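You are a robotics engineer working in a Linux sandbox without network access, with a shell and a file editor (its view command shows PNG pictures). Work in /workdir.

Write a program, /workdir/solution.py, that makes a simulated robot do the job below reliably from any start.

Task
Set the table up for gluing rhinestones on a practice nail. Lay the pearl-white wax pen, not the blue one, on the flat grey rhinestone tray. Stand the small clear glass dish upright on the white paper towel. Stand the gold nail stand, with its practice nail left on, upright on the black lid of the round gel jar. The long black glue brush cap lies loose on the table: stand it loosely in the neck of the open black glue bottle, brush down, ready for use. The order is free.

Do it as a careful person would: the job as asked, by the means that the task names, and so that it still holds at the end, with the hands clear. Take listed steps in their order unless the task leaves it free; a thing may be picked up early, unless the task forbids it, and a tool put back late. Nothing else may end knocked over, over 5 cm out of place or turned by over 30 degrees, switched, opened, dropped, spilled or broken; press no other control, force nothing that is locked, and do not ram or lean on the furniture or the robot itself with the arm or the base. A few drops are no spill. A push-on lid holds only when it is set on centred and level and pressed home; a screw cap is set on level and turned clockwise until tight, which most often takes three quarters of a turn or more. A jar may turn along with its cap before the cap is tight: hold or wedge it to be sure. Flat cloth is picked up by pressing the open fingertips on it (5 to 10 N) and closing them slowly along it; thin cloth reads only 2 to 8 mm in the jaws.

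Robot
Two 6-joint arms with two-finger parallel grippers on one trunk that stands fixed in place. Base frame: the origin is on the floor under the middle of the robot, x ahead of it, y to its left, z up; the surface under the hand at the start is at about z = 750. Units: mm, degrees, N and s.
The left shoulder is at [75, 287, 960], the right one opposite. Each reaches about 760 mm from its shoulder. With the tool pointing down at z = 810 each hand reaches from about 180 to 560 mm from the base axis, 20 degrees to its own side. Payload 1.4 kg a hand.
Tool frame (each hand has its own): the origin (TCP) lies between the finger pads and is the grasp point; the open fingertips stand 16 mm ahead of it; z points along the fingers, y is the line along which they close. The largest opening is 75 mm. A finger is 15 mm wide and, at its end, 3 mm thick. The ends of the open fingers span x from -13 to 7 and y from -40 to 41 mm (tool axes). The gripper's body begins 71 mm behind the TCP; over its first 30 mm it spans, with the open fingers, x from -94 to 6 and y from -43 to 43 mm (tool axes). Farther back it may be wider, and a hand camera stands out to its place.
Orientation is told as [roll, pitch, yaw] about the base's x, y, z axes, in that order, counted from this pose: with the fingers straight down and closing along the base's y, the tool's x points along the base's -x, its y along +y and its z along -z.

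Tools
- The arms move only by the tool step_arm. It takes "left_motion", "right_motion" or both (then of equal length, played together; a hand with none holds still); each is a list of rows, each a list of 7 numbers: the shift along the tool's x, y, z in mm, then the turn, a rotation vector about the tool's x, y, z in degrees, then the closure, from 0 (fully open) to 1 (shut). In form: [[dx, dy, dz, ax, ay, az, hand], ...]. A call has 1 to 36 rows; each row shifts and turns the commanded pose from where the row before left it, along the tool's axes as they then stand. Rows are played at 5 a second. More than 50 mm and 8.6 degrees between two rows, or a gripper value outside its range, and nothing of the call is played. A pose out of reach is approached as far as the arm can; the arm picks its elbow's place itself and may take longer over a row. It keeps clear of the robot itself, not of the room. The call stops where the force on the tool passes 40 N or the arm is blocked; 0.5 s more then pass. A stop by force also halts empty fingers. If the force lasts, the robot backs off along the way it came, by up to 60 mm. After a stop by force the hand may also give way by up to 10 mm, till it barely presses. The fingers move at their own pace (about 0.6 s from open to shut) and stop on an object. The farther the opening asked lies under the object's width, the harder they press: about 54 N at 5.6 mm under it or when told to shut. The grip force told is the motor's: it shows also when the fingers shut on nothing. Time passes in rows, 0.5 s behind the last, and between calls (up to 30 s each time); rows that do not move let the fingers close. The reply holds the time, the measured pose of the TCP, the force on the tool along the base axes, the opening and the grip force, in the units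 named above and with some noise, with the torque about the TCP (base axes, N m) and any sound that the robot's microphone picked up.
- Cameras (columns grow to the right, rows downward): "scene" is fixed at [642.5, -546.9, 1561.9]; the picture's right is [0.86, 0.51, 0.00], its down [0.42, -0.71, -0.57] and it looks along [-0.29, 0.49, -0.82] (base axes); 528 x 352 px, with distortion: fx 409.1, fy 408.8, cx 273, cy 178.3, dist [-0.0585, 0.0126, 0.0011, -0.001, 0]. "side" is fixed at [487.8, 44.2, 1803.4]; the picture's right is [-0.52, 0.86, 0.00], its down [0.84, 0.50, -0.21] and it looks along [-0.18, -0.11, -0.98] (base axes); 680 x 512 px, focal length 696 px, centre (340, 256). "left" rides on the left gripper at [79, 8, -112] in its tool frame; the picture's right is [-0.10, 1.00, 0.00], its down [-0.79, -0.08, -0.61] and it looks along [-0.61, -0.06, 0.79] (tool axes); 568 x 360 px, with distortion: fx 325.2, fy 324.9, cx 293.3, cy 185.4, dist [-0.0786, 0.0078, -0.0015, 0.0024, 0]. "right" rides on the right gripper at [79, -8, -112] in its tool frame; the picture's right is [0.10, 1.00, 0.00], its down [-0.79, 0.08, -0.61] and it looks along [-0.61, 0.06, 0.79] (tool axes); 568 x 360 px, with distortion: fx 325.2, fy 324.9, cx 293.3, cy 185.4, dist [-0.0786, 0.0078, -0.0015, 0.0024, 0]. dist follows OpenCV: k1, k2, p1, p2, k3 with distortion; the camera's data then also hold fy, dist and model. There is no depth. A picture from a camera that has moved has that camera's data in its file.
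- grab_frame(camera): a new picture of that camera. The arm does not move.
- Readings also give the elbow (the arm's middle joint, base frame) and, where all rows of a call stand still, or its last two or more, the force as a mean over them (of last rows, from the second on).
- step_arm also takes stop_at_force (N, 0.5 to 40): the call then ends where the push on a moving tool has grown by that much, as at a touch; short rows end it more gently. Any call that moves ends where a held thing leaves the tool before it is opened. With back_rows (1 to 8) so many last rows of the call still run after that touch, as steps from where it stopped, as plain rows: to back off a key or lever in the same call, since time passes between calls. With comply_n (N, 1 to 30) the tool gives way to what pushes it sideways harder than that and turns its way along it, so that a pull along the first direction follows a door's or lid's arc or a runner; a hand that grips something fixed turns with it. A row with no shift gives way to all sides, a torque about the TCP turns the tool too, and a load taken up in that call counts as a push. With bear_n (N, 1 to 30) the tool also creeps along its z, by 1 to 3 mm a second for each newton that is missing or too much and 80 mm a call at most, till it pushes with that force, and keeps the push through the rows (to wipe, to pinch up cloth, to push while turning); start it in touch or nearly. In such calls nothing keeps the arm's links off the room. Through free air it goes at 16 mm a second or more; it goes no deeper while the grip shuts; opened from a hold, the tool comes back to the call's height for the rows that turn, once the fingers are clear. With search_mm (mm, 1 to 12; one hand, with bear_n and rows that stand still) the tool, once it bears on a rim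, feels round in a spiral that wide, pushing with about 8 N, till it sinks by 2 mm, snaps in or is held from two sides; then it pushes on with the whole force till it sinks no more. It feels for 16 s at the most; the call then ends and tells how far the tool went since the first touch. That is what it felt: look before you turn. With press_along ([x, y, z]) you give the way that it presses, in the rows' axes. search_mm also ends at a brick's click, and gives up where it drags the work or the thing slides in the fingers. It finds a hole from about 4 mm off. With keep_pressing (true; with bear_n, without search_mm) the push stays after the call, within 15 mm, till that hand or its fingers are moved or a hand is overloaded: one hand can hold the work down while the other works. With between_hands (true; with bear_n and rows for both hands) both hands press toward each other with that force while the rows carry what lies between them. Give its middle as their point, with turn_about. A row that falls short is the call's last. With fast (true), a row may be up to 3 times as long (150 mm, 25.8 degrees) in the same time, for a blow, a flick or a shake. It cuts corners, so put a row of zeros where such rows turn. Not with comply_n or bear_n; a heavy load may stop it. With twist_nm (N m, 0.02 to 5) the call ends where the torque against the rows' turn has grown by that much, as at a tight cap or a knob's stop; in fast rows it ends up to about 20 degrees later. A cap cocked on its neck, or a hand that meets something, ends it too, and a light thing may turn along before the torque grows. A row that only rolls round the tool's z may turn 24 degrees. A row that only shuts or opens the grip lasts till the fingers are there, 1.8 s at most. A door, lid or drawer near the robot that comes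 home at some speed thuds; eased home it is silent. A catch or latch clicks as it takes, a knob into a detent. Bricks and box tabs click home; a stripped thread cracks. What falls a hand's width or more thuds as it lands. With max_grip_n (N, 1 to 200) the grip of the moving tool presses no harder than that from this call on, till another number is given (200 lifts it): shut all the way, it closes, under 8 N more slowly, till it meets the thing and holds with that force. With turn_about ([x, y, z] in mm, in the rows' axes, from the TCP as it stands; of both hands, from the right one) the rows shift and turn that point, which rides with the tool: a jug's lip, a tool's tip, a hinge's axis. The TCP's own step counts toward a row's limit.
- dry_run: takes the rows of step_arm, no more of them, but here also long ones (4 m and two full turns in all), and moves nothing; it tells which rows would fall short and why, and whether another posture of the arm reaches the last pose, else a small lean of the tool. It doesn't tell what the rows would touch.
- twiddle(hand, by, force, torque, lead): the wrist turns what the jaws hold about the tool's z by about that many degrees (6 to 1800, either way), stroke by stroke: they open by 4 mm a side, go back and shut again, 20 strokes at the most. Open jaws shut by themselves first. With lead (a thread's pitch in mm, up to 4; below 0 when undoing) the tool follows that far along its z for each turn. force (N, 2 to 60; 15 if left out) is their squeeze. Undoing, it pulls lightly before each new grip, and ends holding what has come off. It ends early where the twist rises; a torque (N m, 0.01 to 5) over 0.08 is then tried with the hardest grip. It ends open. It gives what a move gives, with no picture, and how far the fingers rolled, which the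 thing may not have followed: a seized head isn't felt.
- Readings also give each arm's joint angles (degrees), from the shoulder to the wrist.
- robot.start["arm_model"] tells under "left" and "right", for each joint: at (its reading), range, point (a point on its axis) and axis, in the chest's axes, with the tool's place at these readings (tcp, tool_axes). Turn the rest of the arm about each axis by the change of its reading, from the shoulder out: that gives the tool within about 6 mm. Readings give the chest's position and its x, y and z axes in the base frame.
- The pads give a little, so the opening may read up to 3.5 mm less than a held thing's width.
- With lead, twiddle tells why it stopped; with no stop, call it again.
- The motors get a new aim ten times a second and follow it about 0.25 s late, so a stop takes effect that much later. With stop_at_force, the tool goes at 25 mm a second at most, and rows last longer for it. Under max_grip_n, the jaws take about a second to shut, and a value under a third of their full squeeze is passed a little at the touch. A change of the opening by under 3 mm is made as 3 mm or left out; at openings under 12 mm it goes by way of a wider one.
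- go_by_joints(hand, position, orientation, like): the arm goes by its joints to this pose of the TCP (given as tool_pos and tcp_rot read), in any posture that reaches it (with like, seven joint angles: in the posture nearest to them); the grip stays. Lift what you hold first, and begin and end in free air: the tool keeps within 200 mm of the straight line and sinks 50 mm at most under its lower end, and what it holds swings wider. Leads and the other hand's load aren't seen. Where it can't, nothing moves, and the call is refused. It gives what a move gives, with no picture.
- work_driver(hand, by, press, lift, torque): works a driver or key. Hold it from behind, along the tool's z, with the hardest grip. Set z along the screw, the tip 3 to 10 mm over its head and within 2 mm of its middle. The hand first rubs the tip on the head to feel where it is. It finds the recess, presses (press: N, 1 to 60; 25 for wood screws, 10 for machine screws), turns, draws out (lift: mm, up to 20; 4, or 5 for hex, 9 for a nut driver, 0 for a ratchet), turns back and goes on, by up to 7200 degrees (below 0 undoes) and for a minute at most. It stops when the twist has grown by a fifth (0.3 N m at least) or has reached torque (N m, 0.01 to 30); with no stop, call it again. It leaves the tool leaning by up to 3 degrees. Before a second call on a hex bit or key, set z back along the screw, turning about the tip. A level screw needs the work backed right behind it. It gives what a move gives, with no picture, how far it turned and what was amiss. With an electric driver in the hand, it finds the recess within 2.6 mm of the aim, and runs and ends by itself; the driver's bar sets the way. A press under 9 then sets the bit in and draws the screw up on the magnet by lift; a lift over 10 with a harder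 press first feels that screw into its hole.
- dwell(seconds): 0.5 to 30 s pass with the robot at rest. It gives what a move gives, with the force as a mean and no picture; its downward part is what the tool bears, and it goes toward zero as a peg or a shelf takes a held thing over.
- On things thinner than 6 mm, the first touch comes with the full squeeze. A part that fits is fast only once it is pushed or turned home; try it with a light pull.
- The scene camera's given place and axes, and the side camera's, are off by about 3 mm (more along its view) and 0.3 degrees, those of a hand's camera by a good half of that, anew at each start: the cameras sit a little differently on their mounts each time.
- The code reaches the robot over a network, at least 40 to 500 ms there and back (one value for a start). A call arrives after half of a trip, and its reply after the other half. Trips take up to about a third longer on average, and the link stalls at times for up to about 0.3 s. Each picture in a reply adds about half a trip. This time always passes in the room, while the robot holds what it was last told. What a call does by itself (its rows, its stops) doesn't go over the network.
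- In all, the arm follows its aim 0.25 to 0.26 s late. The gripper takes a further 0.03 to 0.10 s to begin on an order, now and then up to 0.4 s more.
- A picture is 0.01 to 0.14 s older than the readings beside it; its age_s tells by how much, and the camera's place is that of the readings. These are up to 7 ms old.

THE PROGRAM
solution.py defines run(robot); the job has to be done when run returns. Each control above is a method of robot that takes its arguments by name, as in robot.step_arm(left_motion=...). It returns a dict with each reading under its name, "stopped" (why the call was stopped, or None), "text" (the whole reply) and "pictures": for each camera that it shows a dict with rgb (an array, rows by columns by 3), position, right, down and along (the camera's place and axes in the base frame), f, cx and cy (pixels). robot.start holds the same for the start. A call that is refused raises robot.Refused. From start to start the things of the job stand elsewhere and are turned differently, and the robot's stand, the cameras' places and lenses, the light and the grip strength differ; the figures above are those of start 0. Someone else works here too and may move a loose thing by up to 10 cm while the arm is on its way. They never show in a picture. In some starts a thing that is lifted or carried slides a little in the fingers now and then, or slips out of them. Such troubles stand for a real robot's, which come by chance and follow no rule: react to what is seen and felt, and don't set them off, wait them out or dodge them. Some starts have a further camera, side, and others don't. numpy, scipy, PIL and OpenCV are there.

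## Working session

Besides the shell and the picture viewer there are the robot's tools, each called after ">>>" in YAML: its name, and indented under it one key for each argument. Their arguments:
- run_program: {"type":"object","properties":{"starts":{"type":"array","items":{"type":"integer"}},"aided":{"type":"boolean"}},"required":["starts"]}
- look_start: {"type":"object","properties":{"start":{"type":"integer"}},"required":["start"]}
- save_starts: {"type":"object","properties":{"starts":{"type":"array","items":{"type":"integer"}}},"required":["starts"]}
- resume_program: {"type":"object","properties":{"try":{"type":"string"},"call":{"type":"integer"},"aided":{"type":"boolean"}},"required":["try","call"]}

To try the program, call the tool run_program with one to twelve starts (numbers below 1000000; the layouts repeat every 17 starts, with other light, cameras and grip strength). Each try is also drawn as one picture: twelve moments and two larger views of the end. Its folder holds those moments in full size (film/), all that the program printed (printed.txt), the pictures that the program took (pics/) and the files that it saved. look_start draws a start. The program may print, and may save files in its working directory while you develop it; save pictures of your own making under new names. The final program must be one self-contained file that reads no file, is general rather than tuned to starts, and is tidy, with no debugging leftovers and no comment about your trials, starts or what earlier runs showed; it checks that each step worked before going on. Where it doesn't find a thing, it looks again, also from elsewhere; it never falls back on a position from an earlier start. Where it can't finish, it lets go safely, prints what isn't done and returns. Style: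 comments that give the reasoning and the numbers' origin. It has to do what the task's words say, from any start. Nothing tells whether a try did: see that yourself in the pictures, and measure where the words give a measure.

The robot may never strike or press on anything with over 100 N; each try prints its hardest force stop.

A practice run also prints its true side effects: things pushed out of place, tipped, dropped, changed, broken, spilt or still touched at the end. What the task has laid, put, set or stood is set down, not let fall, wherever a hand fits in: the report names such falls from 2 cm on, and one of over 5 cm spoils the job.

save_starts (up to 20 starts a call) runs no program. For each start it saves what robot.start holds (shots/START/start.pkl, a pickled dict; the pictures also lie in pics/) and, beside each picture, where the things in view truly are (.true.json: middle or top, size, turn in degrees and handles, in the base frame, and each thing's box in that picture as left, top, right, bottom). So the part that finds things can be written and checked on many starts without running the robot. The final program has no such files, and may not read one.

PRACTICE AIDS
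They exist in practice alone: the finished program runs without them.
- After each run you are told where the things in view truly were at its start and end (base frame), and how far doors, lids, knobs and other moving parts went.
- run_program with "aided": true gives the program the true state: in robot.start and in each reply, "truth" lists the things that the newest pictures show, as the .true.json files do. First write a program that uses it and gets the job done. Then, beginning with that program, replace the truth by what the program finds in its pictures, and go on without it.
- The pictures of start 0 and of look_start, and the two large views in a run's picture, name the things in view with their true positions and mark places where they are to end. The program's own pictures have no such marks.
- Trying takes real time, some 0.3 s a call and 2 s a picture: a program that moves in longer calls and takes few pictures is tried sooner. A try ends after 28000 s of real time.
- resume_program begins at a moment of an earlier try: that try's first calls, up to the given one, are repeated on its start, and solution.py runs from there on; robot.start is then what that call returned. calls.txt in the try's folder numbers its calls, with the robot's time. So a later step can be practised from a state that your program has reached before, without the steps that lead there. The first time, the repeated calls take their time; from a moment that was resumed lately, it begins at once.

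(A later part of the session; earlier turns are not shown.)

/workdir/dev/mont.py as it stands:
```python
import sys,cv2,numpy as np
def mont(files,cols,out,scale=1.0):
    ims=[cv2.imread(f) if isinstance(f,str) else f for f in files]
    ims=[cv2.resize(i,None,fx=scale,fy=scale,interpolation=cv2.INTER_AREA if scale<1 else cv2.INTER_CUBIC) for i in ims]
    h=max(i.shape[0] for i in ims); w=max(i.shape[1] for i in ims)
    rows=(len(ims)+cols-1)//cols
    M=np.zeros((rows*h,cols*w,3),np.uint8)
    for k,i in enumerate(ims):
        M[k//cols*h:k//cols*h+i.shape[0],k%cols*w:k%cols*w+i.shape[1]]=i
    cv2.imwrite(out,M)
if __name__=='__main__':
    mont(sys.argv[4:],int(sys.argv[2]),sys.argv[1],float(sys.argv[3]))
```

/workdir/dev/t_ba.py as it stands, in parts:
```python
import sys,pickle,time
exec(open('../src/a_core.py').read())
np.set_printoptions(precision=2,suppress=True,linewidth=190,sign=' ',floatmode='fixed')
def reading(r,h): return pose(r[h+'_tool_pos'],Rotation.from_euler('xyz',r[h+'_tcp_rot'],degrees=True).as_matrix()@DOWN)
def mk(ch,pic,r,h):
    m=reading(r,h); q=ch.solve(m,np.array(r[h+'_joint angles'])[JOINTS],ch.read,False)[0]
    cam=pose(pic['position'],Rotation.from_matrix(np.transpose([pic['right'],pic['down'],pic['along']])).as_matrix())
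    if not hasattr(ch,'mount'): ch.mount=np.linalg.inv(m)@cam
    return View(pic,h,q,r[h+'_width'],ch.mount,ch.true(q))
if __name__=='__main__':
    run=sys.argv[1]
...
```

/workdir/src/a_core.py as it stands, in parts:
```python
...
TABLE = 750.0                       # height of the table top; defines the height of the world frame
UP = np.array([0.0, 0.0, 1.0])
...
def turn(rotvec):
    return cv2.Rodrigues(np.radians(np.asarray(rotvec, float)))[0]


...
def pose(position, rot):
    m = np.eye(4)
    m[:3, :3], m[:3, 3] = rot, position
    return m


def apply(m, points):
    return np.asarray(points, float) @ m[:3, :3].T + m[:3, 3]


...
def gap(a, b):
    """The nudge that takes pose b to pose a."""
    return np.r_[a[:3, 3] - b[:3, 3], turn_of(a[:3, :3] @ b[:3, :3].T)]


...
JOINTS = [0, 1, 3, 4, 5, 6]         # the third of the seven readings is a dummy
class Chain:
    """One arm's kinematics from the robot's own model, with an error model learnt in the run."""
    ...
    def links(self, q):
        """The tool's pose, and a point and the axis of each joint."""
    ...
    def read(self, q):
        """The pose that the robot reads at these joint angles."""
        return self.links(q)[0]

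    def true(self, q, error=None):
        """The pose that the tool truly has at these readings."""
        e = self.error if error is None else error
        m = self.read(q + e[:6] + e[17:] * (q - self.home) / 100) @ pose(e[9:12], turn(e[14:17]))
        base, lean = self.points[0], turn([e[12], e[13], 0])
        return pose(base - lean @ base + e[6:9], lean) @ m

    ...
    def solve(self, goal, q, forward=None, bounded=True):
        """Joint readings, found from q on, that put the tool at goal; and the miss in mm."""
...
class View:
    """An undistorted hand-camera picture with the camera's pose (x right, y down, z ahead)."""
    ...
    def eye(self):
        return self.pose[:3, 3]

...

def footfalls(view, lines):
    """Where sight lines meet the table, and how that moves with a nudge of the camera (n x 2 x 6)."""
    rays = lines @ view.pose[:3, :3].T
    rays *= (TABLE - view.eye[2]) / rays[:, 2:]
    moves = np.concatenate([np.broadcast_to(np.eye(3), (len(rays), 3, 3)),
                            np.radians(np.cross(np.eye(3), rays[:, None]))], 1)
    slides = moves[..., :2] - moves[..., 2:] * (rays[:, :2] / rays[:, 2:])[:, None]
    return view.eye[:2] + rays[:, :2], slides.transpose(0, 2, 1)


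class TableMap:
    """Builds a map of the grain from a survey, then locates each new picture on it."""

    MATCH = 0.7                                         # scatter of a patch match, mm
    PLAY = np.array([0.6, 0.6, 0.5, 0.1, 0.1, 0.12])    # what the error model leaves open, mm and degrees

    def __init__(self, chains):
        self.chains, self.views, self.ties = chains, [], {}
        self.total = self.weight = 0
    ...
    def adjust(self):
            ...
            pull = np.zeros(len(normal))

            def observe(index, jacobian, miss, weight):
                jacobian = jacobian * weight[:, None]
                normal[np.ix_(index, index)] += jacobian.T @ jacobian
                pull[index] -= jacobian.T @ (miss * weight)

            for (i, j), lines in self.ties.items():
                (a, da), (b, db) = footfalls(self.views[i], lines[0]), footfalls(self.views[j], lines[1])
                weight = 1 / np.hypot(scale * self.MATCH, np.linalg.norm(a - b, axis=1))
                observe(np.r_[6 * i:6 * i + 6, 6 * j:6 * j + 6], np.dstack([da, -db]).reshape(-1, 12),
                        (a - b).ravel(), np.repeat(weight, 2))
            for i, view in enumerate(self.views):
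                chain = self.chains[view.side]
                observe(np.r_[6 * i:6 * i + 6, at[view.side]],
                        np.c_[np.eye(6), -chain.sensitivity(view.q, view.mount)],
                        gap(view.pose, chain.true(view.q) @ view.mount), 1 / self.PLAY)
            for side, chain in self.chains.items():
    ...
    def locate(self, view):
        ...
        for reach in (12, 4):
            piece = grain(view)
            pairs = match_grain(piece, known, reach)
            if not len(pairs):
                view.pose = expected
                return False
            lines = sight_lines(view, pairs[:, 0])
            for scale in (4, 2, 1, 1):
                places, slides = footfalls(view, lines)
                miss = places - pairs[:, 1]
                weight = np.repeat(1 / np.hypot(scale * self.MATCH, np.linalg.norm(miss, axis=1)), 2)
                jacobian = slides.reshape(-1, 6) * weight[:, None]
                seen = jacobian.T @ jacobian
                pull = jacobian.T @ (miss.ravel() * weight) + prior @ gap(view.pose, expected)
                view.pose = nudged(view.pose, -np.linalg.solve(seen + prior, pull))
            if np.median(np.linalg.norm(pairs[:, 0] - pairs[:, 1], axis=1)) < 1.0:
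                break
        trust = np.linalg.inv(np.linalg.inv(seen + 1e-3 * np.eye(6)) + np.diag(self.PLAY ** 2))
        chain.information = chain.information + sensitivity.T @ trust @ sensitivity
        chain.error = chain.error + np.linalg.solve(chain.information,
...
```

```bash
cd /workdir; python - <<'E'
import re
s=open('src/a_core.py').read()
old=s[s.index('def footfalls(view, lines):'):s.index('class TableMap:')]
new='''def footfalls(view, lines):
    """Where sight lines meet the table."""
    rays = lines @ view.pose[:3, :3].T
    return view.eye[:2] + rays[:, :2] * (TABLE - view.eye[2]) / rays[:, 2:]


def slides(view, places):
    """How the footfalls at these places move with a nudge of the camera (n x 2 x 6)."""
    rays = np.c_[places, np.full(len(places), TABLE)] - view.eye
    moves = np.concatenate([np.broadcast_to(np.eye(3), (len(rays), 3, 3)),
                            np.radians(np.cross(np.eye(3), rays[:, None]))], 1)
    return (moves[..., :2] - moves[..., 2:] * (rays[:, :2] / rays[:, 2:])[:, None]).transpose(0, 2, 1)


'''
s=s.replace(old,new)
s=s.replace('''                (a, da), (b, db) = footfalls(self.views[i], lines[0]), footfalls(self.views[j], lines[1])
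''','''                a, b = footfalls(self.views[i], lines[0]), footfalls(self.views[j], lines[1])
                # Both slides are taken at one place, or shrinking the whole scene would seem to help.
                da, db = (slides(self.views[k], (a + b) / 2) for k in (i, j))
''')
s=s.replace('''                places, slides = footfalls(view, lines)
                miss = places - pairs[:, 1]
''','''                miss = footfalls(view, lines) - pairs[:, 1]
''')
s=s.replace("jacobian = slides.reshape(-1, 6) * weight[:, None]","jacobian = slides(view, pairs[:, 1]).reshape(-1, 6) * weight[:, None]")
open('src/a_core.py','w').write(s)
E
cd dev; for s in 6 1 11; do python t_ba.py runs/004_start$s; done
```

```text
46.97450518608093 800
right [-0.64  0.50  0.10 -0.67 -3.50  1.98  1.15 -7.49 -6.08  0.47  0.15 -3.49 -0.16 -1.13  0.20 -0.22  0.02 -0.63 -0.01 -0.76 -1.05 -0.67  0.02]
  sd  [ 0.45  0.16  0.25  0.27  0.07  0.30  3.81  3.39  1.60  0.30  0.34  0.61  0.07  0.08  0.04  0.04  0.30  0.16  0.25  0.21  0.18  0.22  0.07]
  res [ 0.37  0.52  0.22  0.07  0.06  0.12] [ 0.89  1.07  0.50  0.18  0.15  0.28]
left [-0.84  0.66 -0.23  0.45 -1.94 -1.60  1.58 -2.03 -4.35 -2.13  1.02 -1.08  0.14 -0.87  0.07 -0.12 -0.00 -0.39  0.09 -0.24 -0.76 -0.79 -0.05]
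  sd  [ 0.45  0.14  0.28  0.30  0.06  0.30  3.60  3.38  1.70  0.30  0.33  0.59  0.05  0.06  0.04  0.05  0.30  0.12  0.24  0.22  0.18  0.20  0.07]
  res [ 0.49  0.66  0.39  0.07  0.08  0.13] [ 1.37  1.28  0.77  0.17  0.15  0.23]
45.38035273551941 812
right [-0.30  0.88 -0.35  3.14 -1.24 -1.49 12.33  3.57 -8.14  0.06 -0.38 -4.54 -0.11 -1.19  0.11 -0.14 -0.01 -0.43 -0.21 -0.53 -1.18 -1.39 -0.02]
  sd  [ 0.46  0.15  0.20  0.21  0.06  0.30  3.84  3.27  1.27  0.31  0.37  0.59  0.06  0.08  0.05  0.05  0.30  0.15  0.25  0.21  0.17  0.30  0.08]
  res [ 0.43  0.65  0.32  0.08  0.07  0.11] [ 0.89  1.45  0.74  0.17  0.15  0.23]
left [-0.05  0.52  0.58  0.20  0.79  1.70  2.70  2.77 -2.84  1.42 -1.07 -3.14  0.22 -1.15  0.11 -0.05  0.00 -0.58 -0.06 -0.72 -1.19 -0.85 -0.14]
  sd  [ 0.46  0.16  0.25  0.24  0.07  0.30  3.60  3.31  1.37  0.30  0.33  0.53  0.07  0.09  0.04  0.04  0.30  0.18  0.24  0.20  0.19  0.18  0.07]
  res [ 0.53  0.71  0.33  0.09  0.08  0.13] [ 1.17  1.48  0.72  0.18  0.17  0.33]
32.55623269081116 561
right [-0.13  1.70 -1.60  7.35  0.45  0.12 21.41  7.55 -6.85 -0.97  0.94 -2.09  0.84 -0.31 -0.22 -0.13 -0.01 -0.95 -1.37 -1.49 -2.75 -2.24 -0.05]
  sd  [ 0.45  0.18  0.29  0.29  0.09  0.31  3.56  3.30  1.55  0.33  0.37  0.70  0.08  0.11  0.05  0.05  0.30  0.19  0.25  0.23  0.23  0.28  0.09]
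  res [ 2.04  1.49  3.22  0.13  0.23  0.15] [  7.06   3.95  11.80   0.30   0.65   0.29]
left [ 0.34  1.03  0.03 -1.68 -0.23 -1.60 -4.87  9.48 -0.55  1.29 -0.12 -1.22  0.04 -1.25 -0.24 -0.17  0.02 -0.37  0.35 -0.14 -1.01 -0.92 -0.01]
  sd  [ 0.45  0.16  0.27  0.26  0.06  0.30  3.81  3.42  1.45  0.28  0.33  0.50  0.06  0.07  0.04  0.04  0.30  0.13  0.26  0.22  0.15  0.19  0.07]
  res [ 0.37  0.36  0.36  0.09  0.09  0.10] [ 0.72  0.62  0.89  0.19  0.20  0.24]
```

```bash
cd /workdir/dev; cat > an8.py <<'E'
import sys,pickle
exec(open('../src/a_core.py').read())
from scipy.optimize import least_squares
np.set_printoptions(precision=2,suppress=True,linewidth=190,sign=' ',floatmode='fixed')
for s in (6,1,11):
    run=f'runs/004_start{s}'
    S=pickle.load(open(run+'/log.pkl','rb'))['start']
    B=pickle.load(open(run+'/ba.pkl','rb'))
    for h in ('right','left'):
        ch=Chain(S,h); V=[b for b in B if b[0]==h]
        def torques(q):
            m,P,A=ch.links(q)
            com=apply(m,[-44,0,-110]); 
            t_hand=np.einsum('ij,ij->i',np.cross(com-P,-UP),A)/100
            fore=(P[2]+P[3])/2
            t_fore=np.einsum('ij,ij->i',np.cross(fore-P,-UP),A)/100; t_fore[3:]=0
            return t_hand,t_fore
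        TT=[torques(v[1]) for v in V]
        def model(x,q,tt,kind):
            dq=x[:6].copy()
            if 'g' in kind: dq=dq+x[12:18]*(q-ch.home)/100
            if 't' in kind: dq=dq+x[18:24]*tt[0]
            if 'f' in kind: dq=dq+x[24:30]*tt[1]
            m=ch.read(q+dq)@pose(x[9:12],turn(x[32:35]))
            base=ch.points[0]; lean=turn([x[30],x[31],0]) if 'b' in kind else np.eye(3)
            return pose(base-lean@base+x[6:9],lean)@m
        for kind in ('','g','gb','t','tb','tf','tfg','tfgb'):
            def res(x): 
                r=np.array([gap(v[2],model(x,v[1],tt,kind)@v[3]) for v,tt in zip(V,TT)])
                return np.r_[(r/[.5,.5,.5,.1,.1,.1]).ravel(),x/np.r_[[5]*6,[25]*3,[2]*3,[1]*6,[1]*12,[1,1],[.3]*3]]
            o=least_squares(res,np.zeros(35),loss='soft_l1'); r=res(o.x)[:6*len(V)].reshape(-1,6)*[.5,.5,.5,.1,.1,.1]
            print(s,h,kind.ljust(5),round(o.cost,1),r.std(0), 'off',o.x[:6],'sh',o.x[6:12],'g',o.x[12:18],'t',o.x[18:24],'b',o.x[30:32]) if kind in('t','tfgb') else print(s,h,kind.ljust(5),round(o.cost,1),r.std(0))
        if s==11 and h=='right':
            for v,rr in zip(V,r): print(v[1],rr,v[2][:3,3])
            print(ch.low,ch.high)
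E
python an8.py
```

```text
6 right       146.9 [ 0.48  0.96  1.36  0.32  0.16  0.15]
6 right g     105.7 [ 0.40  0.70  0.98  0.27  0.11  0.14]
6 right gb    38.1 [ 0.37  0.51  0.22  0.07  0.06  0.12]
6 right t     116.1 [ 0.48  0.78  1.13  0.27  0.11  0.15] off [-0.65 -1.31  0.12 -0.09 -2.87  1.87] sh [-0.09 -5.95 -7.37  0.38  0.51 -3.69] g [ 0.00 -0.00  0.00 -0.00  0.00 -0.00] t [ 0.00  0.24 -0.18  0.79  1.09  0.00] b [-0.00 -0.00]
6 right tb    51.3 [ 0.56  0.63  0.26  0.06  0.05  0.14]
6 right tf    113.0 [ 0.50  0.72  1.09  0.27  0.11  0.15]
6 right tfg   100.6 [ 0.38  0.64  1.03  0.27  0.10  0.14]
6 right tfgb  35.1 [ 0.33  0.51  0.18  0.06  0.05  0.13] off [-0.65  0.88  0.00 -0.69 -3.50  1.99] sh [ 0.67 -7.63 -4.69  0.52  0.08 -2.96] g [-0.76 -0.09 -0.47 -0.17 -0.46  0.01] t [ 0.00 -0.15  0.17  0.49  0.36  0.00] b [-0.14 -1.21]
6 left       127.2 [ 0.56  0.77  1.18  0.27  0.13  0.16]
6 left g     112.5 [ 0.54  0.73  1.12  0.26  0.09  0.15]
6 left gb    52.5 [ 0.50  0.67  0.37  0.07  0.09  0.13]
6 left t     115.3 [ 0.53  0.73  1.14  0.26  0.08  0.18] off [-0.74 -0.43  0.61  0.38 -1.49 -1.60] sh [ 0.76 -2.71 -3.11 -2.16  1.04 -0.77] g [ 0.00 -0.00 -0.00 -0.00  0.00 -0.00] t [-0.00  0.12 -0.29  0.68  1.18  0.00] b [-0.00 -0.00]
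6 left tb    56.3 [ 0.54  0.68  0.36  0.07  0.08  0.16]
6 left tf    114.5 [ 0.54  0.72  1.14  0.26  0.07  0.18]
6 left tfg   110.6 [ 0.51  0.72  1.13  0.26  0.07  0.15]
6 left tfgb  50.2 [ 0.51  0.66  0.34  0.07  0.08  0.13] off [-0.82  0.65 -1.40  0.41 -1.97 -1.60] sh [ 1.44 -1.97 -3.46 -2.05  1.21 -0.63] g [-0.49 -0.12 -0.07 -0.41 -0.24 -0.08] t [ 0.00 -0.02  0.22  0.11  0.66  0.00] b [ 0.14 -0.92]
1 right       132.7 [ 0.51  0.93  0.78  0.34  0.18  0.16]
1 right g     115.0 [ 0.55  0.88  0.64  0.32  0.10  0.15]
1 right gb    46.0 [ 0.43  0.64  0.33  0.07  0.07  0.11]
1 right t     118.3 [ 0.56  0.92  0.78  0.31  0.11  0.16] off [-0.25 -0.25 -0.65  3.36 -0.73 -1.59] sh [10.97  4.36 -7.18  0.35 -0.11 -4.34] g [ 0.00  0.00  0.00 -0.00 -0.00 -0.00] t [ 0.00  0.08  0.03  0.66  0.06 -0.00] b [ 0.00  0.00]
1 right tb    54.7 [ 0.51  0.69  0.39  0.08  0.08  0.13]
1 right tf    118.3 [ 0.56  0.92  0.78  0.31  0.11  0.16]
1 right tfg   113.9 [ 0.56  0.87  0.67  0.32  0.11  0.15]
1 right tfgb  44.4 [ 0.43  0.66  0.29  0.07  0.07  0.11] off [-0.30  0.94 -0.99  3.25 -1.26 -1.48] sh [12.33  3.29 -7.36  0.24 -0.35 -3.56] g [-0.52 -0.81 -0.31 -0.94 -0.87 -0.03] t [ 0.00 -0.18  0.19  0.13  0.75  0.00] b [-0.10 -1.28]
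1 left       130.5 [ 0.71  1.00  1.12  0.26  0.16  0.17]
1 left g     114.7 [ 0.65  0.90  1.09  0.26  0.11  0.15]
1 left gb    53.8 [ 0.53  0.72  0.36  0.08  0.08  0.13]
1 left t     117.6 [ 0.68  1.03  1.07  0.26  0.09  0.16] off [-0.04 -0.81  1.30  0.43  1.40  1.59] sh [ 1.74  0.89 -1.90  1.48 -0.94 -2.65] g [ 0.00  0.00 -0.00  0.00 -0.00  0.00] t [ 0.00  0.11 -0.27  0.77  0.49 -0.00] b [-0.00  0.00]
1 left tb    59.7 [ 0.66  0.85  0.27  0.07  0.07  0.15]
1 left tf    115.7 [ 0.67  1.03  1.01  0.25  0.10  0.16]
1 left tfg   111.3 [ 0.65  0.93  1.01  0.25  0.10  0.15]
1 left tfgb  50.1 [ 0.55  0.73  0.28  0.07  0.07  0.13] off [-0.05  0.82  1.29  0.05  0.77  1.70] sh [ 2.56  2.74 -1.04  1.71 -0.84 -2.68] g [-0.64  0.31 -0.46 -0.27 -0.35 -0.16] t [-0.00  0.05 -0.14  0.67  0.64 -0.00] b [ 0.17 -1.25]
11 right       173.9 [ 2.00  1.54  3.97  0.19  0.43  0.13]
11 right g     144.9 [ 1.94  1.42  3.69  0.17  0.28  0.13]
11 right gb    127.7 [ 1.95  1.44  3.57  0.13  0.24  0.13]
11 right t     152.3 [ 1.95  1.59  3.84  0.16  0.28  0.13] off [-0.09  0.91 -1.15  7.62 -0.25  0.09] sh [23.06  5.31 -7.23 -0.57  1.67 -0.95] g [-0.00 -0.00 -0.00 -0.00 -0.00  0.00] t [ 0.00 -0.13  0.03  0.89  1.98 -0.01] b [-0.00  0.00]
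11 right tb    132.3 [ 1.93  1.68  3.71  0.11  0.21  0.12]
11 right tf    152.1 [ 1.93  1.59  3.83  0.15  0.28  0.13]
11 right tfg   144.1 [ 1.91  1.43  3.72  0.16  0.28  0.13]
11 right tfgb  124.4 [ 1.89  1.48  3.63  0.11  0.21  0.13] off [-0.05  1.74 -2.16  7.65  0.26  0.19] sh [22.62  6.26 -7.90 -0.89  1.83 -1.02] g [-0.76 -0.17 -0.38 -0.75 -1.28 -0.03] t [-0.00 -0.09  0.20  0.61  0.94  0.00] b [ 0.73 -0.50]
[ 27.33   9.23  90.26  79.83  89.34  27.24] [-0.34  0.26  0.12  0.01 -0.10 -0.00] [ 228.38 -162.43 1120.56]
[ 29.13   8.16 110.25  41.04  91.69 -11.44] [-0.09 -1.37  0.15  0.15 -0.01 -0.15] [ 287.75 -218.84 1002.29]
[ 27.05  18.05  89.10  55.94  86.73  25.67] [-1.12  0.72 -0.03  0.08 -0.08  0.21] [ 294.16 -129.40 1048.88]
[ 10.38 -13.23 133.47  31.80 108.08  30.93] [ 0.10  0.43  7.19  0.02  0.35  0.02] [ 225.32 -228.54  976.78]
[27.91 48.14 58.81 77.90 84.83 -1.59] [-0.52 -1.03  0.09 -0.06 -0.35 -0.01] [ 370.29 -149.30 1016.26]
[   7.69   19.21   94.22   50.99  107.40   69.72] [-0.02  1.66 -0.72  0.04 -0.05 -0.00] [ 399.35 -156.66  996.88]
[  34.47   39.91   59.24   73.92  102.64   94.16] [-0.09 -0.79 -0.10 -0.03  0.10  0.02] [  387.29    44.78  1025.11]
[ 20.43  26.91  78.79  81.34  90.28 -13.66] [ 0.64  0.97  0.34 -0.06  0.26  0.05] [ 328.73 -241.13 1085.99]
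[  31.82   33.57   76.71   50.71  104.18    7.07] [ 0.77 -1.13 -0.04  0.01  0.04  0.00] [ 360.79 -129.21  995.87]
[  30.15   12.41  103.98   61.19   88.00   19.65] [-0.78  0.13 -0.20 -0.13  0.09  0.22] [ 234.60 -163.42 1041.27]
[  36.71   44.77   52.81   68.53  113.14   78.70] [ 0.43 -0.57 -0.01 -0.01 -0.08  0.01] [ 388.21   43.00  997.93]
[-5.08 26.40 89.92 58.66 91.82 26.31] [ 0.32  1.93 -0.41 -0.11 -0.04 -0.16] [ 354.12 -269.38 1009.94]
[-2.72 42.56 62.83 78.06 85.33 51.55] [-0.07 -0.69 -0.45  0.06 -0.04 -0.21] [ 436.55 -215.59 1036.96]
[  18.82    4.70  117.53   50.80   89.09   87.51] [-0.35 -0.90 -0.20  0.24  0.14 -0.11] [ 300.02  -91.05 1012.87]
[ 35.66  39.77  70.89  63.47  86.34  20.75] [ 0.22 -1.06  0.02 -0.08  0.02 -0.01] [ 320.03  -75.91 1005.06]
[  31.18   20.29  101.02   57.16  102.95   20.82] [ 7.73  4.47 13.90  0.29 -0.59  0.22] [ 270.39 -152.27 1017.86]
[  24.88   32.62   68.36   61.60  107.95   49.69] [-0.14  1.58 -0.03 -0.03 -0.02  0.20] [ 379.00  -79.67 1024.63]
[-143.00  -83.00   14.00  -78.00   10.00 -110.00] [ 168.00  113.00  163.00   78.00  170.00  110.00]
11 left       139.0 [ 0.39  0.49  1.27  0.41  0.16  0.12]
11 left g     120.2 [ 0.40  0.38  1.25  0.40  0.10  0.10]
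11 left gb    38.1 [ 0.36  0.35  0.37  0.09  0.09  0.10]
11 left t     117.7 [ 0.36  0.40  1.19  0.39  0.10  0.11] off [ 0.32 -0.55  0.38 -1.97  0.14 -1.78] sh [-6.58  8.44  2.12  1.29 -0.33 -1.26] g [ 0.00  0.00 -0.00 -0.00 -0.00 -0.00] t [-0.00  0.19 -0.06  0.61  0.67  0.01] b [ 0.00 -0.00]
11 left tb    40.5 [ 0.37  0.37  0.35  0.10  0.07  0.12]
11 left tf    117.6 [ 0.36  0.40  1.19  0.39  0.10  0.11]
11 left tfg   115.5 [ 0.36  0.37  1.19  0.39  0.10  0.10]
11 left tfgb  34.1 [ 0.32  0.33  0.35  0.09  0.07  0.10] off [ 0.35  0.55  0.50 -1.64 -0.21 -1.59] sh [-5.14  9.71  0.02  1.22 -0.20 -1.33] g [-0.45 -0.30  0.29 -0.05 -0.42 -0.00] t [ 0.00  0.14 -0.10  0.51  0.66 -0.00] b [ 0.00 -1.32]
```

```bash
cd /workdir/dev; cat > an9.py <<'E'
import sys,pickle
exec(open('t_ba.py').read().split("if __name__")[0])
run='runs/004_start11'
D=pickle.load(open(run+'/log.pkl','rb')); S=D['start']
ch={h:Chain(S,h) for h in ('right','left')}
for h in ch: mk(ch[h],S['pictures'][h],S,h)
prev=None
for e in D['log']:
    if e['kind']=='pic' and e['cam']=='right':
        pic=e['pic']; cam=pose(pic['position'],Rotation.from_matrix(np.transpose([pic['right'],pic['down'],pic['along']])).as_matrix())
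        m=reading(e['r'],'right')
        print(np.array(e['r']['right_joint angles'])[JOINTS],gap(cam,m@ch['right'].mount),gap(m,pose(e['cp'],e['cR'])),e['r']['right_ft_force'],pic.get('age_s'))
print(pic.keys()); print({k:v for k,v in pic.items() if k!='rgb'})
E
python an9.py
```

```text
[ 29.20   8.20 110.30  41.00  91.70 -11.40] [-0.93  0.60  0.04 -0.03  0.08 -0.06] [ 1.21  0.12  2.52 -0.30 -0.28 -0.34] [1.5, 1.2, 1.5] 0.097
[ 27.10  18.00  89.20  55.80  86.80  25.70] [-0.37 -0.04 -0.03 -0.02  0.01 -0.05] [-0.30  1.42  1.04 -0.18 -0.63  0.59] [-3.9, -1.4, -1.2] 0.095
[ 24.30  58.50  34.10  75.80  86.50  13.50] [ 0.97  0.94  0.69  0.34 -0.76 -0.04] [14.34 11.34  9.28  2.15 -4.22  0.06] [-13.8, -5.0, -4.2] 0.092
[ 10.40 -13.30 133.60  31.70 108.10  30.90] [-1.24 -0.61 -0.29 -0.05  0.32  0.00] [ 2.96  2.37  3.58 -0.02  0.31  0.74] [2.6, 0.7, 1.8] 0.112
[27.90 48.10 59.00 77.80 84.80 -1.60] [ 1.44  1.80  1.52  0.34 -0.82  0.01] [ 8.26  1.89 -2.51  0.90 -2.19 -0.56] [-11.3, -5.6, -3.7] 0.093
[   7.70   19.20   94.20   51.00  107.40   69.70] [ 0.12 -0.99  0.16  0.04  0.01 -0.07] [ 0.22  1.86 -3.41 -0.21  0.68  1.02] [4.8, 1.1, 1.4] 0.09
[ 20.70 -14.40 129.10  38.10  73.40 -16.50] [-0.75 -0.01  0.27 -0.04  0.01  0.06] [ 2.35 -1.02  0.49 -0.32 -0.50 -0.47] [1.0, 0.9, 1.2] 0.098
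[ 28.80  22.20  85.10  53.50  72.60 -18.80] [-1.21  0.28  0.40 -0.01  0.03 -0.03] [-3.00 -2.48  0.97  0.14 -0.23 -0.15] [-6.7, -4.0, -1.6] 0.098
[  34.50   39.90   59.40   73.80  102.60   94.10] [ 0.02 -1.02 -0.01  0.07 -0.00 -0.02] [-0.25 -1.80  1.84  0.56 -0.32  0.25] [-5.5, -4.8, -2.1] 0.102
[ 44.60  37.00  65.50  81.00  89.00  98.70] [ 0.33 -1.28 -0.16  0.04 -0.03 -0.06] [13.47 11.41 -4.14  2.33 -2.62  0.33] [4.1, 3.8, -0.1] 0.099
[ 20.40  26.80  78.90  81.30  90.20 -13.60] [-0.61  0.31 -0.31  0.02  0.03 -0.11] [ 2.21  1.94 -5.55  0.29 -0.32  0.06] [4.6, 2.1, 0.2] 0.097
[  31.80   33.60   76.80   50.70  104.20    7.00] [-0.35  0.06 -0.13 -0.01  0.07  0.02] [-1.49 -2.43  2.72 -0.03  0.12  0.15] [-1.1, -1.7, -0.1] 0.094
[  30.20   12.40  104.00   61.20   88.00   19.70] [-0.36  0.45  0.23 -0.08  0.04 -0.02] [ 0.38  0.09 -0.11 -0.43  0.05  0.45] [2.5, 2.4, 1.1] 0.111
[  36.70   44.70   53.00   68.40  113.10   78.70] [-0.27 -0.15  0.91  0.14 -0.12  0.02] [-0.08 -1.10  2.99  0.35  0.03  0.34] [-8.5, -8.4, -2.5] 0.098
[-5.10 26.40 90.00 58.60 91.80 26.30] [ 0.29 -0.27 -0.22  0.05 -0.02 -0.09] [ 1.02  1.51  0.02 -0.33 -0.26 -0.00] [-6.0, 0.4, -1.2] 0.085
[-2.70 42.50 62.90 78.00 85.40 51.60] [ 0.50 -0.96  0.37 -0.02 -0.21 -0.07] [13.08 -3.58 -2.53 -0.54 -3.54  0.36] [-11.1, -0.8, -3.9] 0.106
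[  18.80    4.70  117.50   50.90   89.10   87.50] [-0.82 -1.43 -1.24 -0.10  0.29 -0.00] [ 3.39  2.95  3.65  0.37 -0.00  0.20] [4.1, 1.3, 2.6] 0.093
[ 35.70  39.80  70.90  63.40  86.40  20.70] [-0.24  0.31 -0.20 -0.04  0.01  0.00] [ 2.28 -1.81  2.10  0.39 -0.61 -0.43] [-3.9, -4.1, -1.5] 0.104
[40.20 59.20 20.70 71.90 87.20 -5.20] [-0.61  0.42  2.07  0.37 -0.53 -0.01] [22.01 17.37 18.66  5.25 -6.22 -0.34] [1.7, -0.1, -0.6] 0.091
[  31.20   20.20  101.10   57.10  103.00   20.90] [-0.40  0.33  0.49  0.07 -0.13 -0.05] [-4.14 -2.21 -8.63 -0.99  2.18  0.67] [6.3, 4.5, -0.2] 0.088
[ 41.60  35.50  75.00  46.10  68.80 -24.30] [-1.44  0.07  0.15 -0.03 -0.05  0.01] [ 1.00 -2.59  2.80  0.11 -0.33 -0.59] [-4.8, -4.1, -1.6] 0.085
[  24.90   32.60   68.50   61.50  107.90   49.70] [-0.25  0.03  0.15  0.02 -0.02 -0.00] [-0.14  2.68  1.97  0.42 -0.37  1.06] [-4.0, -1.5, -0.5] 0.093
dict_keys(['position', 'right', 'down', 'along', 'f', 'cx', 'cy', 'fy', 'dist', 'model', 'age_s', 'rgb'])
{'position': array([ 373.50,  -79.50, 1022.60]), 'right': array([ 0.38,  0.93, -0.00]), 'down': array([ 0.43, -0.17,  0.89]), 'along': array([ 0.82, -0.33, -0.46]), 'f': 325.2, 'cx': 293.3, 'cy': 185.4, 'fy': 324.9, 'dist': array([-0.08,  0.01, -0.00,  0.00,  0.00]), 'model': 'radial', 'age_s': 0.093}
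```

```bash
cd /workdir/dev; python - <<'E'
s=open('t_ba.py').read()
old=s[s.index('def mk('):s.index("if __name__")]
new='''def mk(ch,pic,r,h):
    cam=pose(pic['position'],Rotation.from_matrix(np.transpose([pic['right'],pic['down'],pic['along']])).as_matrix())
    if not hasattr(ch,'mount'): ch.mount=np.linalg.inv(reading(r,h))@cam
    q=ch.solve(cam@np.linalg.inv(ch.mount),np.array(r[h+'_joint angles'])[JOINTS],ch.read,False)[0]
    return View(pic,h,q,r[h+'_width'],ch.mount,ch.true(q))
'''
open('t_ba.py','w').write(s.replace(old,new))
E
(python t_ba.py runs/004_start6 >/tmp/o6 & python t_ba.py runs/004_start1 > /tmp/o1; wait; python t_ba.py runs/004_start11 >/tmp/o11); cat /tmp/o6 /tmp/o1 /tmp/o11 | grep -v ' sd '; python an8.py | grep -v '^\[' | cut -c1-330
```

```text
51.91303062438965 800
right [-0.62  0.43  0.02 -0.54 -3.52  1.96  1.48 -8.58 -5.99  0.58  1.07 -3.44 -0.29 -1.14  0.07 -0.17  0.00 -0.60  0.00 -0.69 -1.01 -0.65 -0.03]
  res [ 0.34  0.54  0.28  0.07  0.06  0.12] [ 0.89  0.97  0.68  0.14  0.14  0.22]
left [-0.83  0.67 -0.18  0.36 -2.00 -1.59  1.50 -2.34 -3.85 -2.28  1.59 -0.69  0.09 -0.91 -0.03 -0.13 -0.01 -0.42  0.15 -0.24 -0.79 -0.73 -0.06]
  res [ 0.46  0.71  0.39  0.07  0.08  0.13] [ 1.24  1.54  0.80  0.16  0.17  0.23]
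45.850528717041016 812
right [-0.30  0.82 -0.37  3.25 -1.22 -1.50 13.20  4.40 -8.77  0.64 -0.86 -4.51 -0.08 -1.21  0.11 -0.18 -0.00 -0.43 -0.09 -0.84 -1.38 -1.36 -0.03]
  res [ 0.41  0.65  0.30  0.07  0.08  0.12] [ 0.87  1.39  0.59  0.13  0.16  0.24]
left [-0.04  0.50  0.59  0.22  0.79  1.72  3.04  2.75 -2.65  1.63 -1.12 -2.56  0.21 -1.18  0.06  0.00  0.00 -0.51  0.02 -0.66 -1.15 -0.78 -0.12]
  res [ 0.52  0.80  0.32  0.09  0.07  0.13] [ 1.35  1.79  0.73  0.19  0.16  0.31]
31.7043194770813 561
right [-0.15  1.56 -1.63  7.44  0.58  0.07 22.10  8.10 -6.30 -0.04  0.79 -1.71  0.85 -0.20 -0.30 -0.05 -0.01 -1.05 -1.04 -1.78 -2.32 -2.06 -0.01]
  res [ 2.07  1.49  3.07  0.14  0.18  0.15] [  7.12   3.89  11.06   0.30   0.51   0.27]
left [ 0.29  1.00  0.01 -1.65 -0.22 -1.67 -4.32  9.21 -0.22  1.88  0.10 -0.74  0.05 -1.22 -0.20 -0.13  0.02 -0.38  0.28 -0.21 -1.10 -0.91 -0.00]
  res [ 0.32  0.35  0.37  0.08  0.09  0.10] [ 0.65  0.60  0.80  0.16  0.20  0.22]
6 right       155.0 [ 0.48  1.04  1.39  0.31  0.17  0.16]
6 right g     114.1 [ 0.41  0.76  1.05  0.27  0.13  0.15]
6 right gb    39.7 [ 0.34  0.53  0.29  0.06  0.06  0.12]
6 right t     123.4 [ 0.46  0.86  1.17  0.27  0.13  0.16] off [-0.61 -1.33  0.36 -0.00 -2.77  1.84] sh [ 0.06 -6.91 -7.22  0.47  1.51 -3.64] g [ 0.00  0.00  0.00 -0.00 -0.00 -0.00] t [ 0.00  0.25 -0.29  0.83  1.19  0.00] b [ 0.00 -0.00]
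6 right tb    50.5 [ 0.51  0.65  0.31  0.05  0.06  0.14]
6 right tf    119.4 [ 0.47  0.80  1.14  0.27  0.12  0.16]
6 right tfg   109.2 [ 0.37  0.70  1.10  0.27  0.12  0.15]
6 right tfgb  36.6 [ 0.29  0.54  0.25  0.05  0.06  0.12] off [-0.64  0.84 -0.23 -0.55 -3.53  1.96] sh [ 0.91 -8.68 -4.63  0.60  0.99 -2.88] g [-0.74 -0.01 -0.38 -0.12 -0.36 -0.05] t [ 0.00 -0.14  0.16  0.53  0.43  0.00] b [-0.26 -1.21]
6 left       130.3 [ 0.56  0.83  1.16  0.28  0.12  0.16]
6 left g     113.0 [ 0.50  0.80  1.10  0.27  0.08  0.14]
6 left gb    51.9 [ 0.46  0.73  0.37  0.07  0.08  0.13]
6 left t     116.9 [ 0.50  0.79  1.12  0.27  0.07  0.17] off [-0.75 -0.59  0.74  0.35 -1.56 -1.61] sh [ 0.75 -3.09 -2.83 -2.39  1.51 -0.44] g [-0.00  0.00  0.00 -0.00  0.00 -0.00] t [ 0.00  0.14 -0.32  0.67  1.20  0.00] b [ 0.00  0.00]
6 left tb    57.5 [ 0.51  0.74  0.38  0.08  0.07  0.15]
6 left tf    116.1 [ 0.50  0.77  1.12  0.27  0.07  0.17]
6 left tfg   110.9 [ 0.47  0.79  1.10  0.27  0.06  0.14]
6 left tfgb  49.7 [ 0.46  0.71  0.35  0.07  0.07  0.13] off [-0.83  0.56 -1.40  0.40 -2.01 -1.61] sh [ 1.41 -2.36 -3.40 -2.21  1.67 -0.30] g [-0.53 -0.18 -0.06 -0.53 -0.25 -0.09] t [-0.00 -0.00  0.20  0.04  0.62  0.00] b [ 0.09 -0.96]
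1 right       139.2 [ 0.51  0.92  0.88  0.35  0.19  0.15]
1 right g     114.7 [ 0.49  0.88  0.64  0.33  0.11  0.15]
1 right gb    46.8 [ 0.41  0.64  0.29  0.06  0.08  0.12]
1 right t     119.1 [ 0.58  0.91  0.82  0.32  0.11  0.15] off [-0.27 -0.68 -0.64  3.59 -0.71 -1.61] sh [11.64  5.01 -8.36  0.96 -0.38 -4.47] g [-0.00  0.00  0.00  0.00 -0.00  0.00] t [ 0.00  0.18 -0.03  0.72 -0.00 -0.00] b [ 0.00 -0.00]
1 right tb    55.8 [ 0.55  0.70  0.43  0.06  0.08  0.13]
1 right tf    119.1 [ 0.58  0.90  0.83  0.32  0.11  0.15]
1 right tfg   112.8 [ 0.52  0.85  0.66  0.32  0.11  0.15]
1 right tfgb  45.8 [ 0.41  0.65  0.30  0.06  0.07  0.12] off [-0.31  1.14 -0.43  3.28 -1.23 -1.50] sh [13.09  4.19 -7.85  0.70 -0.79 -3.84] g [-0.50  0.07 -0.66 -1.02 -0.88 -0.04] t [ 0.00 -0.09  0.12  0.17  0.78 -0.00] b [-0.05 -1.29]
1 left       128.8 [ 0.66  1.06  1.17  0.27  0.16  0.15]
1 left g     116.4 [ 0.66  0.98  1.14  0.26  0.10  0.14]
1 left gb    55.1 [ 0.52  0.81  0.34  0.08  0.07  0.13]
1 left t     117.5 [ 0.64  1.09  1.11  0.26  0.09  0.15] off [-0.03 -0.83  1.33  0.41  1.38  1.61] sh [ 1.90  1.00 -1.67  1.76 -0.94 -2.14] g [-0.00 -0.00  0.00  0.00 -0.00  0.00] t [-0.00  0.11 -0.29  0.76  0.28 -0.00] b [-0.00  0.00]
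1 left tb    58.6 [ 0.61  0.92  0.25  0.07  0.06  0.14]
1 left tf    116.1 [ 0.64  1.09  1.07  0.26  0.09  0.15]
1 left tfg   113.0 [ 0.63  1.01  1.07  0.26  0.09  0.14]
1 left tfgb  51.6 [ 0.52  0.83  0.26  0.07  0.06  0.13] off [-0.04  0.69  1.28  0.11  0.77  1.74] sh [ 2.97  2.76 -1.03  1.92 -0.90 -2.12] g [-0.57  0.38 -0.35 -0.24 -0.30 -0.15] t [ 0.00  0.10 -0.19  0.67  0.63 -0.00] b [ 0.15 -1.29]
11 right       172.2 [ 2.11  1.64  3.87  0.20  0.30  0.15]
11 right g     147.4 [ 2.04  1.45  3.58  0.16  0.26  0.14]
11 right gb    128.5 [ 2.03  1.47  3.41  0.13  0.18  0.13]
11 right t     160.0 [ 2.12  1.59  3.73  0.16  0.25  0.15] off [-0.13  0.22 -0.42  8.13 -0.19  0.04] sh [24.13  6.01 -9.66  0.20  1.57 -1.26] g [-0.00 -0.00  0.00  0.00 -0.00 -0.00] t [-0.00  0.03 -0.39  0.86  1.72 -0.01] b [-0.00  0.00]
11 right tb    140.6 [ 2.07  1.71  3.59  0.13  0.17  0.13]
11 right tf    156.9 [ 1.99  1.63  3.67  0.15  0.26  0.15]
11 right tfg   145.0 [ 1.98  1.47  3.57  0.15  0.26  0.14]
11 right tfgb  125.2 [ 1.97  1.50  3.45  0.12  0.16  0.13] off [-0.07  2.16 -2.60  7.49  0.36  0.16] sh [23.73  7.08 -6.37 -0.03  1.51 -0.63] g [-0.89  0.38 -0.90 -0.67 -1.11 -0.03] t [-0.00 -0.30  0.30  0.45  0.86  0.00] b [ 0.77 -0.41]
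11 left       137.9 [ 0.36  0.51  1.25  0.40  0.17  0.12]
11 left g     118.1 [ 0.38  0.40  1.21  0.38  0.10  0.10]
11 left gb    36.8 [ 0.30  0.35  0.37  0.08  0.10  0.10]
11 left t     114.2 [ 0.32  0.43  1.15  0.38  0.10  0.11] off [ 0.27 -0.57  0.23 -1.87  0.15 -1.85] sh [-5.96  8.16  2.26  1.89 -0.14 -0.67] g [-0.00 -0.00  0.00  0.00  0.00  0.00] t [-0.00  0.18 -0.02  0.63  0.71  0.01] b [-0.00  0.00]
11 left tb    38.1 [ 0.31  0.36  0.36  0.08  0.07  0.12]
11 left tf    114.2 [ 0.32  0.43  1.15  0.38  0.10  0.11]
11 left tfg   112.1 [ 0.34  0.39  1.14  0.38  0.10  0.10]
11 left tfgb  31.5 [ 0.25  0.33  0.35  0.07  0.07  0.10] off [ 0.31  0.50  0.40 -1.64 -0.20 -1.66] sh [-4.59  9.51  0.51  1.82 -0.00 -0.93] g [-0.48 -0.30  0.31  0.10 -0.44  0.01] t [-0.00  0.18 -0.16  0.65  0.62 -0.00] b [ 0.01 -1.28]
```

```bash
cd /workdir/dev; cat > an9.py <<'E'
import sys,pickle
exec(open('t_ba.py').read().split("if __name__")[0])
from mont import mont
run='runs/004_start11'
D=pickle.load(open(run+'/log.pkl','rb')); S=D['start']
P=[e for e in D['log'] if e['kind']=='pic' and e['cam']=='right']
for k in (2,3,18,19): print(k,P[k]['r']['text'][:700].replace('\n',' | '),'\n')
mont([P[k]['pic']['rgb'][...,::-1] for k in (2,3,18,19)],2,'v/a.png')
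E
python an9.py; head -60 runs/004_start11/calls.txt | cut -c1-150; cat runs/004_start11/printed.txt | cut -c1-300 | head -20
```

```text
2 clock: 9.0 | left_tool_pos: [249.2, 379.7, 980.3] | left_tcp_rot: [0.7, 0.3, 0.1] | left_ft_force: [1.5, -0.2, 0.1] | left_ft_torque: [0.06, 0.09, 0.06] | left_width: 75.0 | left_grasp_force: 0.1 | left_joint angles: [-18.4, -5.5, 0.0, 109.8, 75.8, 90.7, -18.3] | left_elbow: [55.0, 298.1, 1223.0] | right_tool_pos: [506.2, -76.2, 904.3] | right_tcp_rot: [6.2, -10.5, 10.6] | right_ft_force: [-13.8, -5.0, -4.2] | right_ft_torque: [0.27, -0.43, -0.03] | right_width: 75.0 | right_grasp_force: 0.0 | right_joint angles: [24.3, 58.5, 0.0, 34.1, 75.8, 86.5, 13.5] | right_elbow: [283.0, -199.0, 1098.0] | right joints allow a turn about the tool's z of: [100.0, -130.0] | chest position: [-0.2, -0.0, 959.8] | chest axes: [[1.0, 0.0, 0.0], [ 

3 clock: 11.4 | left_tool_pos: [249.2, 379.6, 980.2] | left_tcp_rot: [0.6, 0.4, 0.1] | left_ft_force: [0.6, -0.3, 0.9] | left_ft_torque: [0.08, 0.06, 0.03] | left_width: 75.0 | left_grasp_force: 0.1 | left_joint angles: [-18.4, -5.5, 0.0, 109.8, 75.8, 90.7, -18.3] | left_elbow: [55.0, 298.1, 1223.0] | right_tool_pos: [340.9, -279.1, 916.5] | right_tcp_rot: [0.4, -32.9, -25.2] | right_ft_force: [2.6, 0.7, 1.8] | right_ft_torque: [-0.02, 0.12, 0.04] | right_width: 75.0 | right_grasp_force: 0.0 | right_joint angles: [10.4, -13.3, 0.0, 133.6, 31.7, 108.1, 30.9] | right_elbow: [20.1, -307.1, 1216.8] | right joints allow a turn about the tool's z of: [90.0, -160.0] | chest position: [-0.2, -0.0, 959.8] | chest axes: [[1.0, 0.0, 0.0], [0 

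18 clock: 53.5 | left_tool_pos: [248.7, 379.4, 979.7] | left_tcp_rot: [0.5, 0.4, 0.1] | left_ft_force: [0.2, 0.0, -0.3] | left_ft_torque: [0.06, 0.06, 0.03] | left_width: 75.0 | left_grasp_force: 0.1 | left_joint angles: [-18.4, -5.5, 0.0, 110.0, 75.8, 90.6, -18.3] | left_elbow: [55.0, 298.1, 1223.0] | right_tool_pos: [479.6, 59.5, 964.4] | right_tcp_rot: [0.0, -28.3, 46.1] | right_ft_force: [1.7, -0.1, -0.6] | right_ft_torque: [0.41, -0.54, 0.01] | right_width: 75.0 | right_grasp_force: 0.0 | right_joint angles: [40.2, 59.2, 0.0, 20.7, 71.9, 87.2, -5.2] | right_elbow: [248.9, -140.8, 1094.9] | right joints allow a turn about the tool's z of: [120.0, -110.0] | chest position: [-0.2, -0.0, 959.8] | chest axes: [[1.0, 0.0, 0.0], [0.0 

19 clock: 56.0 | left_tool_pos: [248.7, 379.4, 979.7] | left_tcp_rot: [0.5, 0.4, 0.1] | left_ft_force: [0.5, -0.5, 0.6] | left_ft_torque: [0.02, 0.04, 0.02] | left_width: 75.0 | left_grasp_force: 0.0 | left_joint angles: [-18.5, -5.5, 0.0, 110.0, 75.8, 90.6, -18.3] | left_elbow: [55.0, 298.1, 1223.0] | right_tool_pos: [342.7, -154.5, 890.8] | right_tcp_rot: [-11.6, -6.0, 10.8] | right_ft_force: [6.3, 4.5, -0.2] | right_ft_torque: [0.0, 0.07, 0.03] | right_width: 75.0 | right_grasp_force: 0.0 | right_joint angles: [31.2, 20.2, 0.0, 101.1, 57.1, 103.0, 20.9] | right_elbow: [154.9, -241.9, 1207.8] | right joints allow a turn about the tool's z of: [100.0, -140.0] | chest position: [-0.2, -0.0, 959.8] | chest axes: [[1.0, 0.0, 0.0], [0 

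1 2.9 s step_arm
2 5.1 s step_arm
3 5.2 s grab_frame
4 7.3 s step_arm
5 7.5 s grab_frame
6 9.0 s step_arm
7 9.1 s grab_frame
8 11.4 s step_arm
9 11.5 s grab_frame
10 14.5 s step_arm
11 14.6 s grab_frame
12 18.5 s step_arm
13 18.6 s grab_frame
14 22.7 s step_arm
15 22.9 s grab_frame
16 24.5 s step_arm
17 24.6 s grab_frame
18 28.8 s step_arm
19 28.9 s grab_frame
20 30.6 s step_arm
21 30.8 s grab_frame
22 34.3 s step_arm
23 34.4 s grab_frame
24 36.3 s step_arm
25 36.4 s grab_frame
26 38.3 s step_arm
27 38.5 s grab_frame
28 41.2 s step_arm
29 41.4 s grab_frame
30 43.9 s step_arm
31 44.0 s grab_frame
32 45.7 s step_arm
33 45.8 s grab_frame
34 47.7 s step_arm
35 47.8 s grab_frame
36 51.3 s step_arm
37 51.5 s grab_frame
38 53.5 s step_arm
39 53.7 s grab_frame
40 56.0 s step_arm
41 56.1 s grab_frame
42 59.2 s step_arm
43 59.3 s grab_frame
44 63.2 s step_arm
45 63.4 s grab_frame
46 66.3 s step_arm
47 69.3 s step_arm
48 69.4 s grab_frame
49 71.9 s step_arm
50 72.0 s grab_frame
51 74.0 s step_arm
52 74.1 s grab_frame
53 79.0 s step_arm
54 79.1 s grab_frame
55 82.1 s step_arm
56 82.3 s grab_frame
57 84.8 s step_arm
58 84.9 s grab_frame
59 86.8 s step_arm
60 86.9 s grab_frame
```

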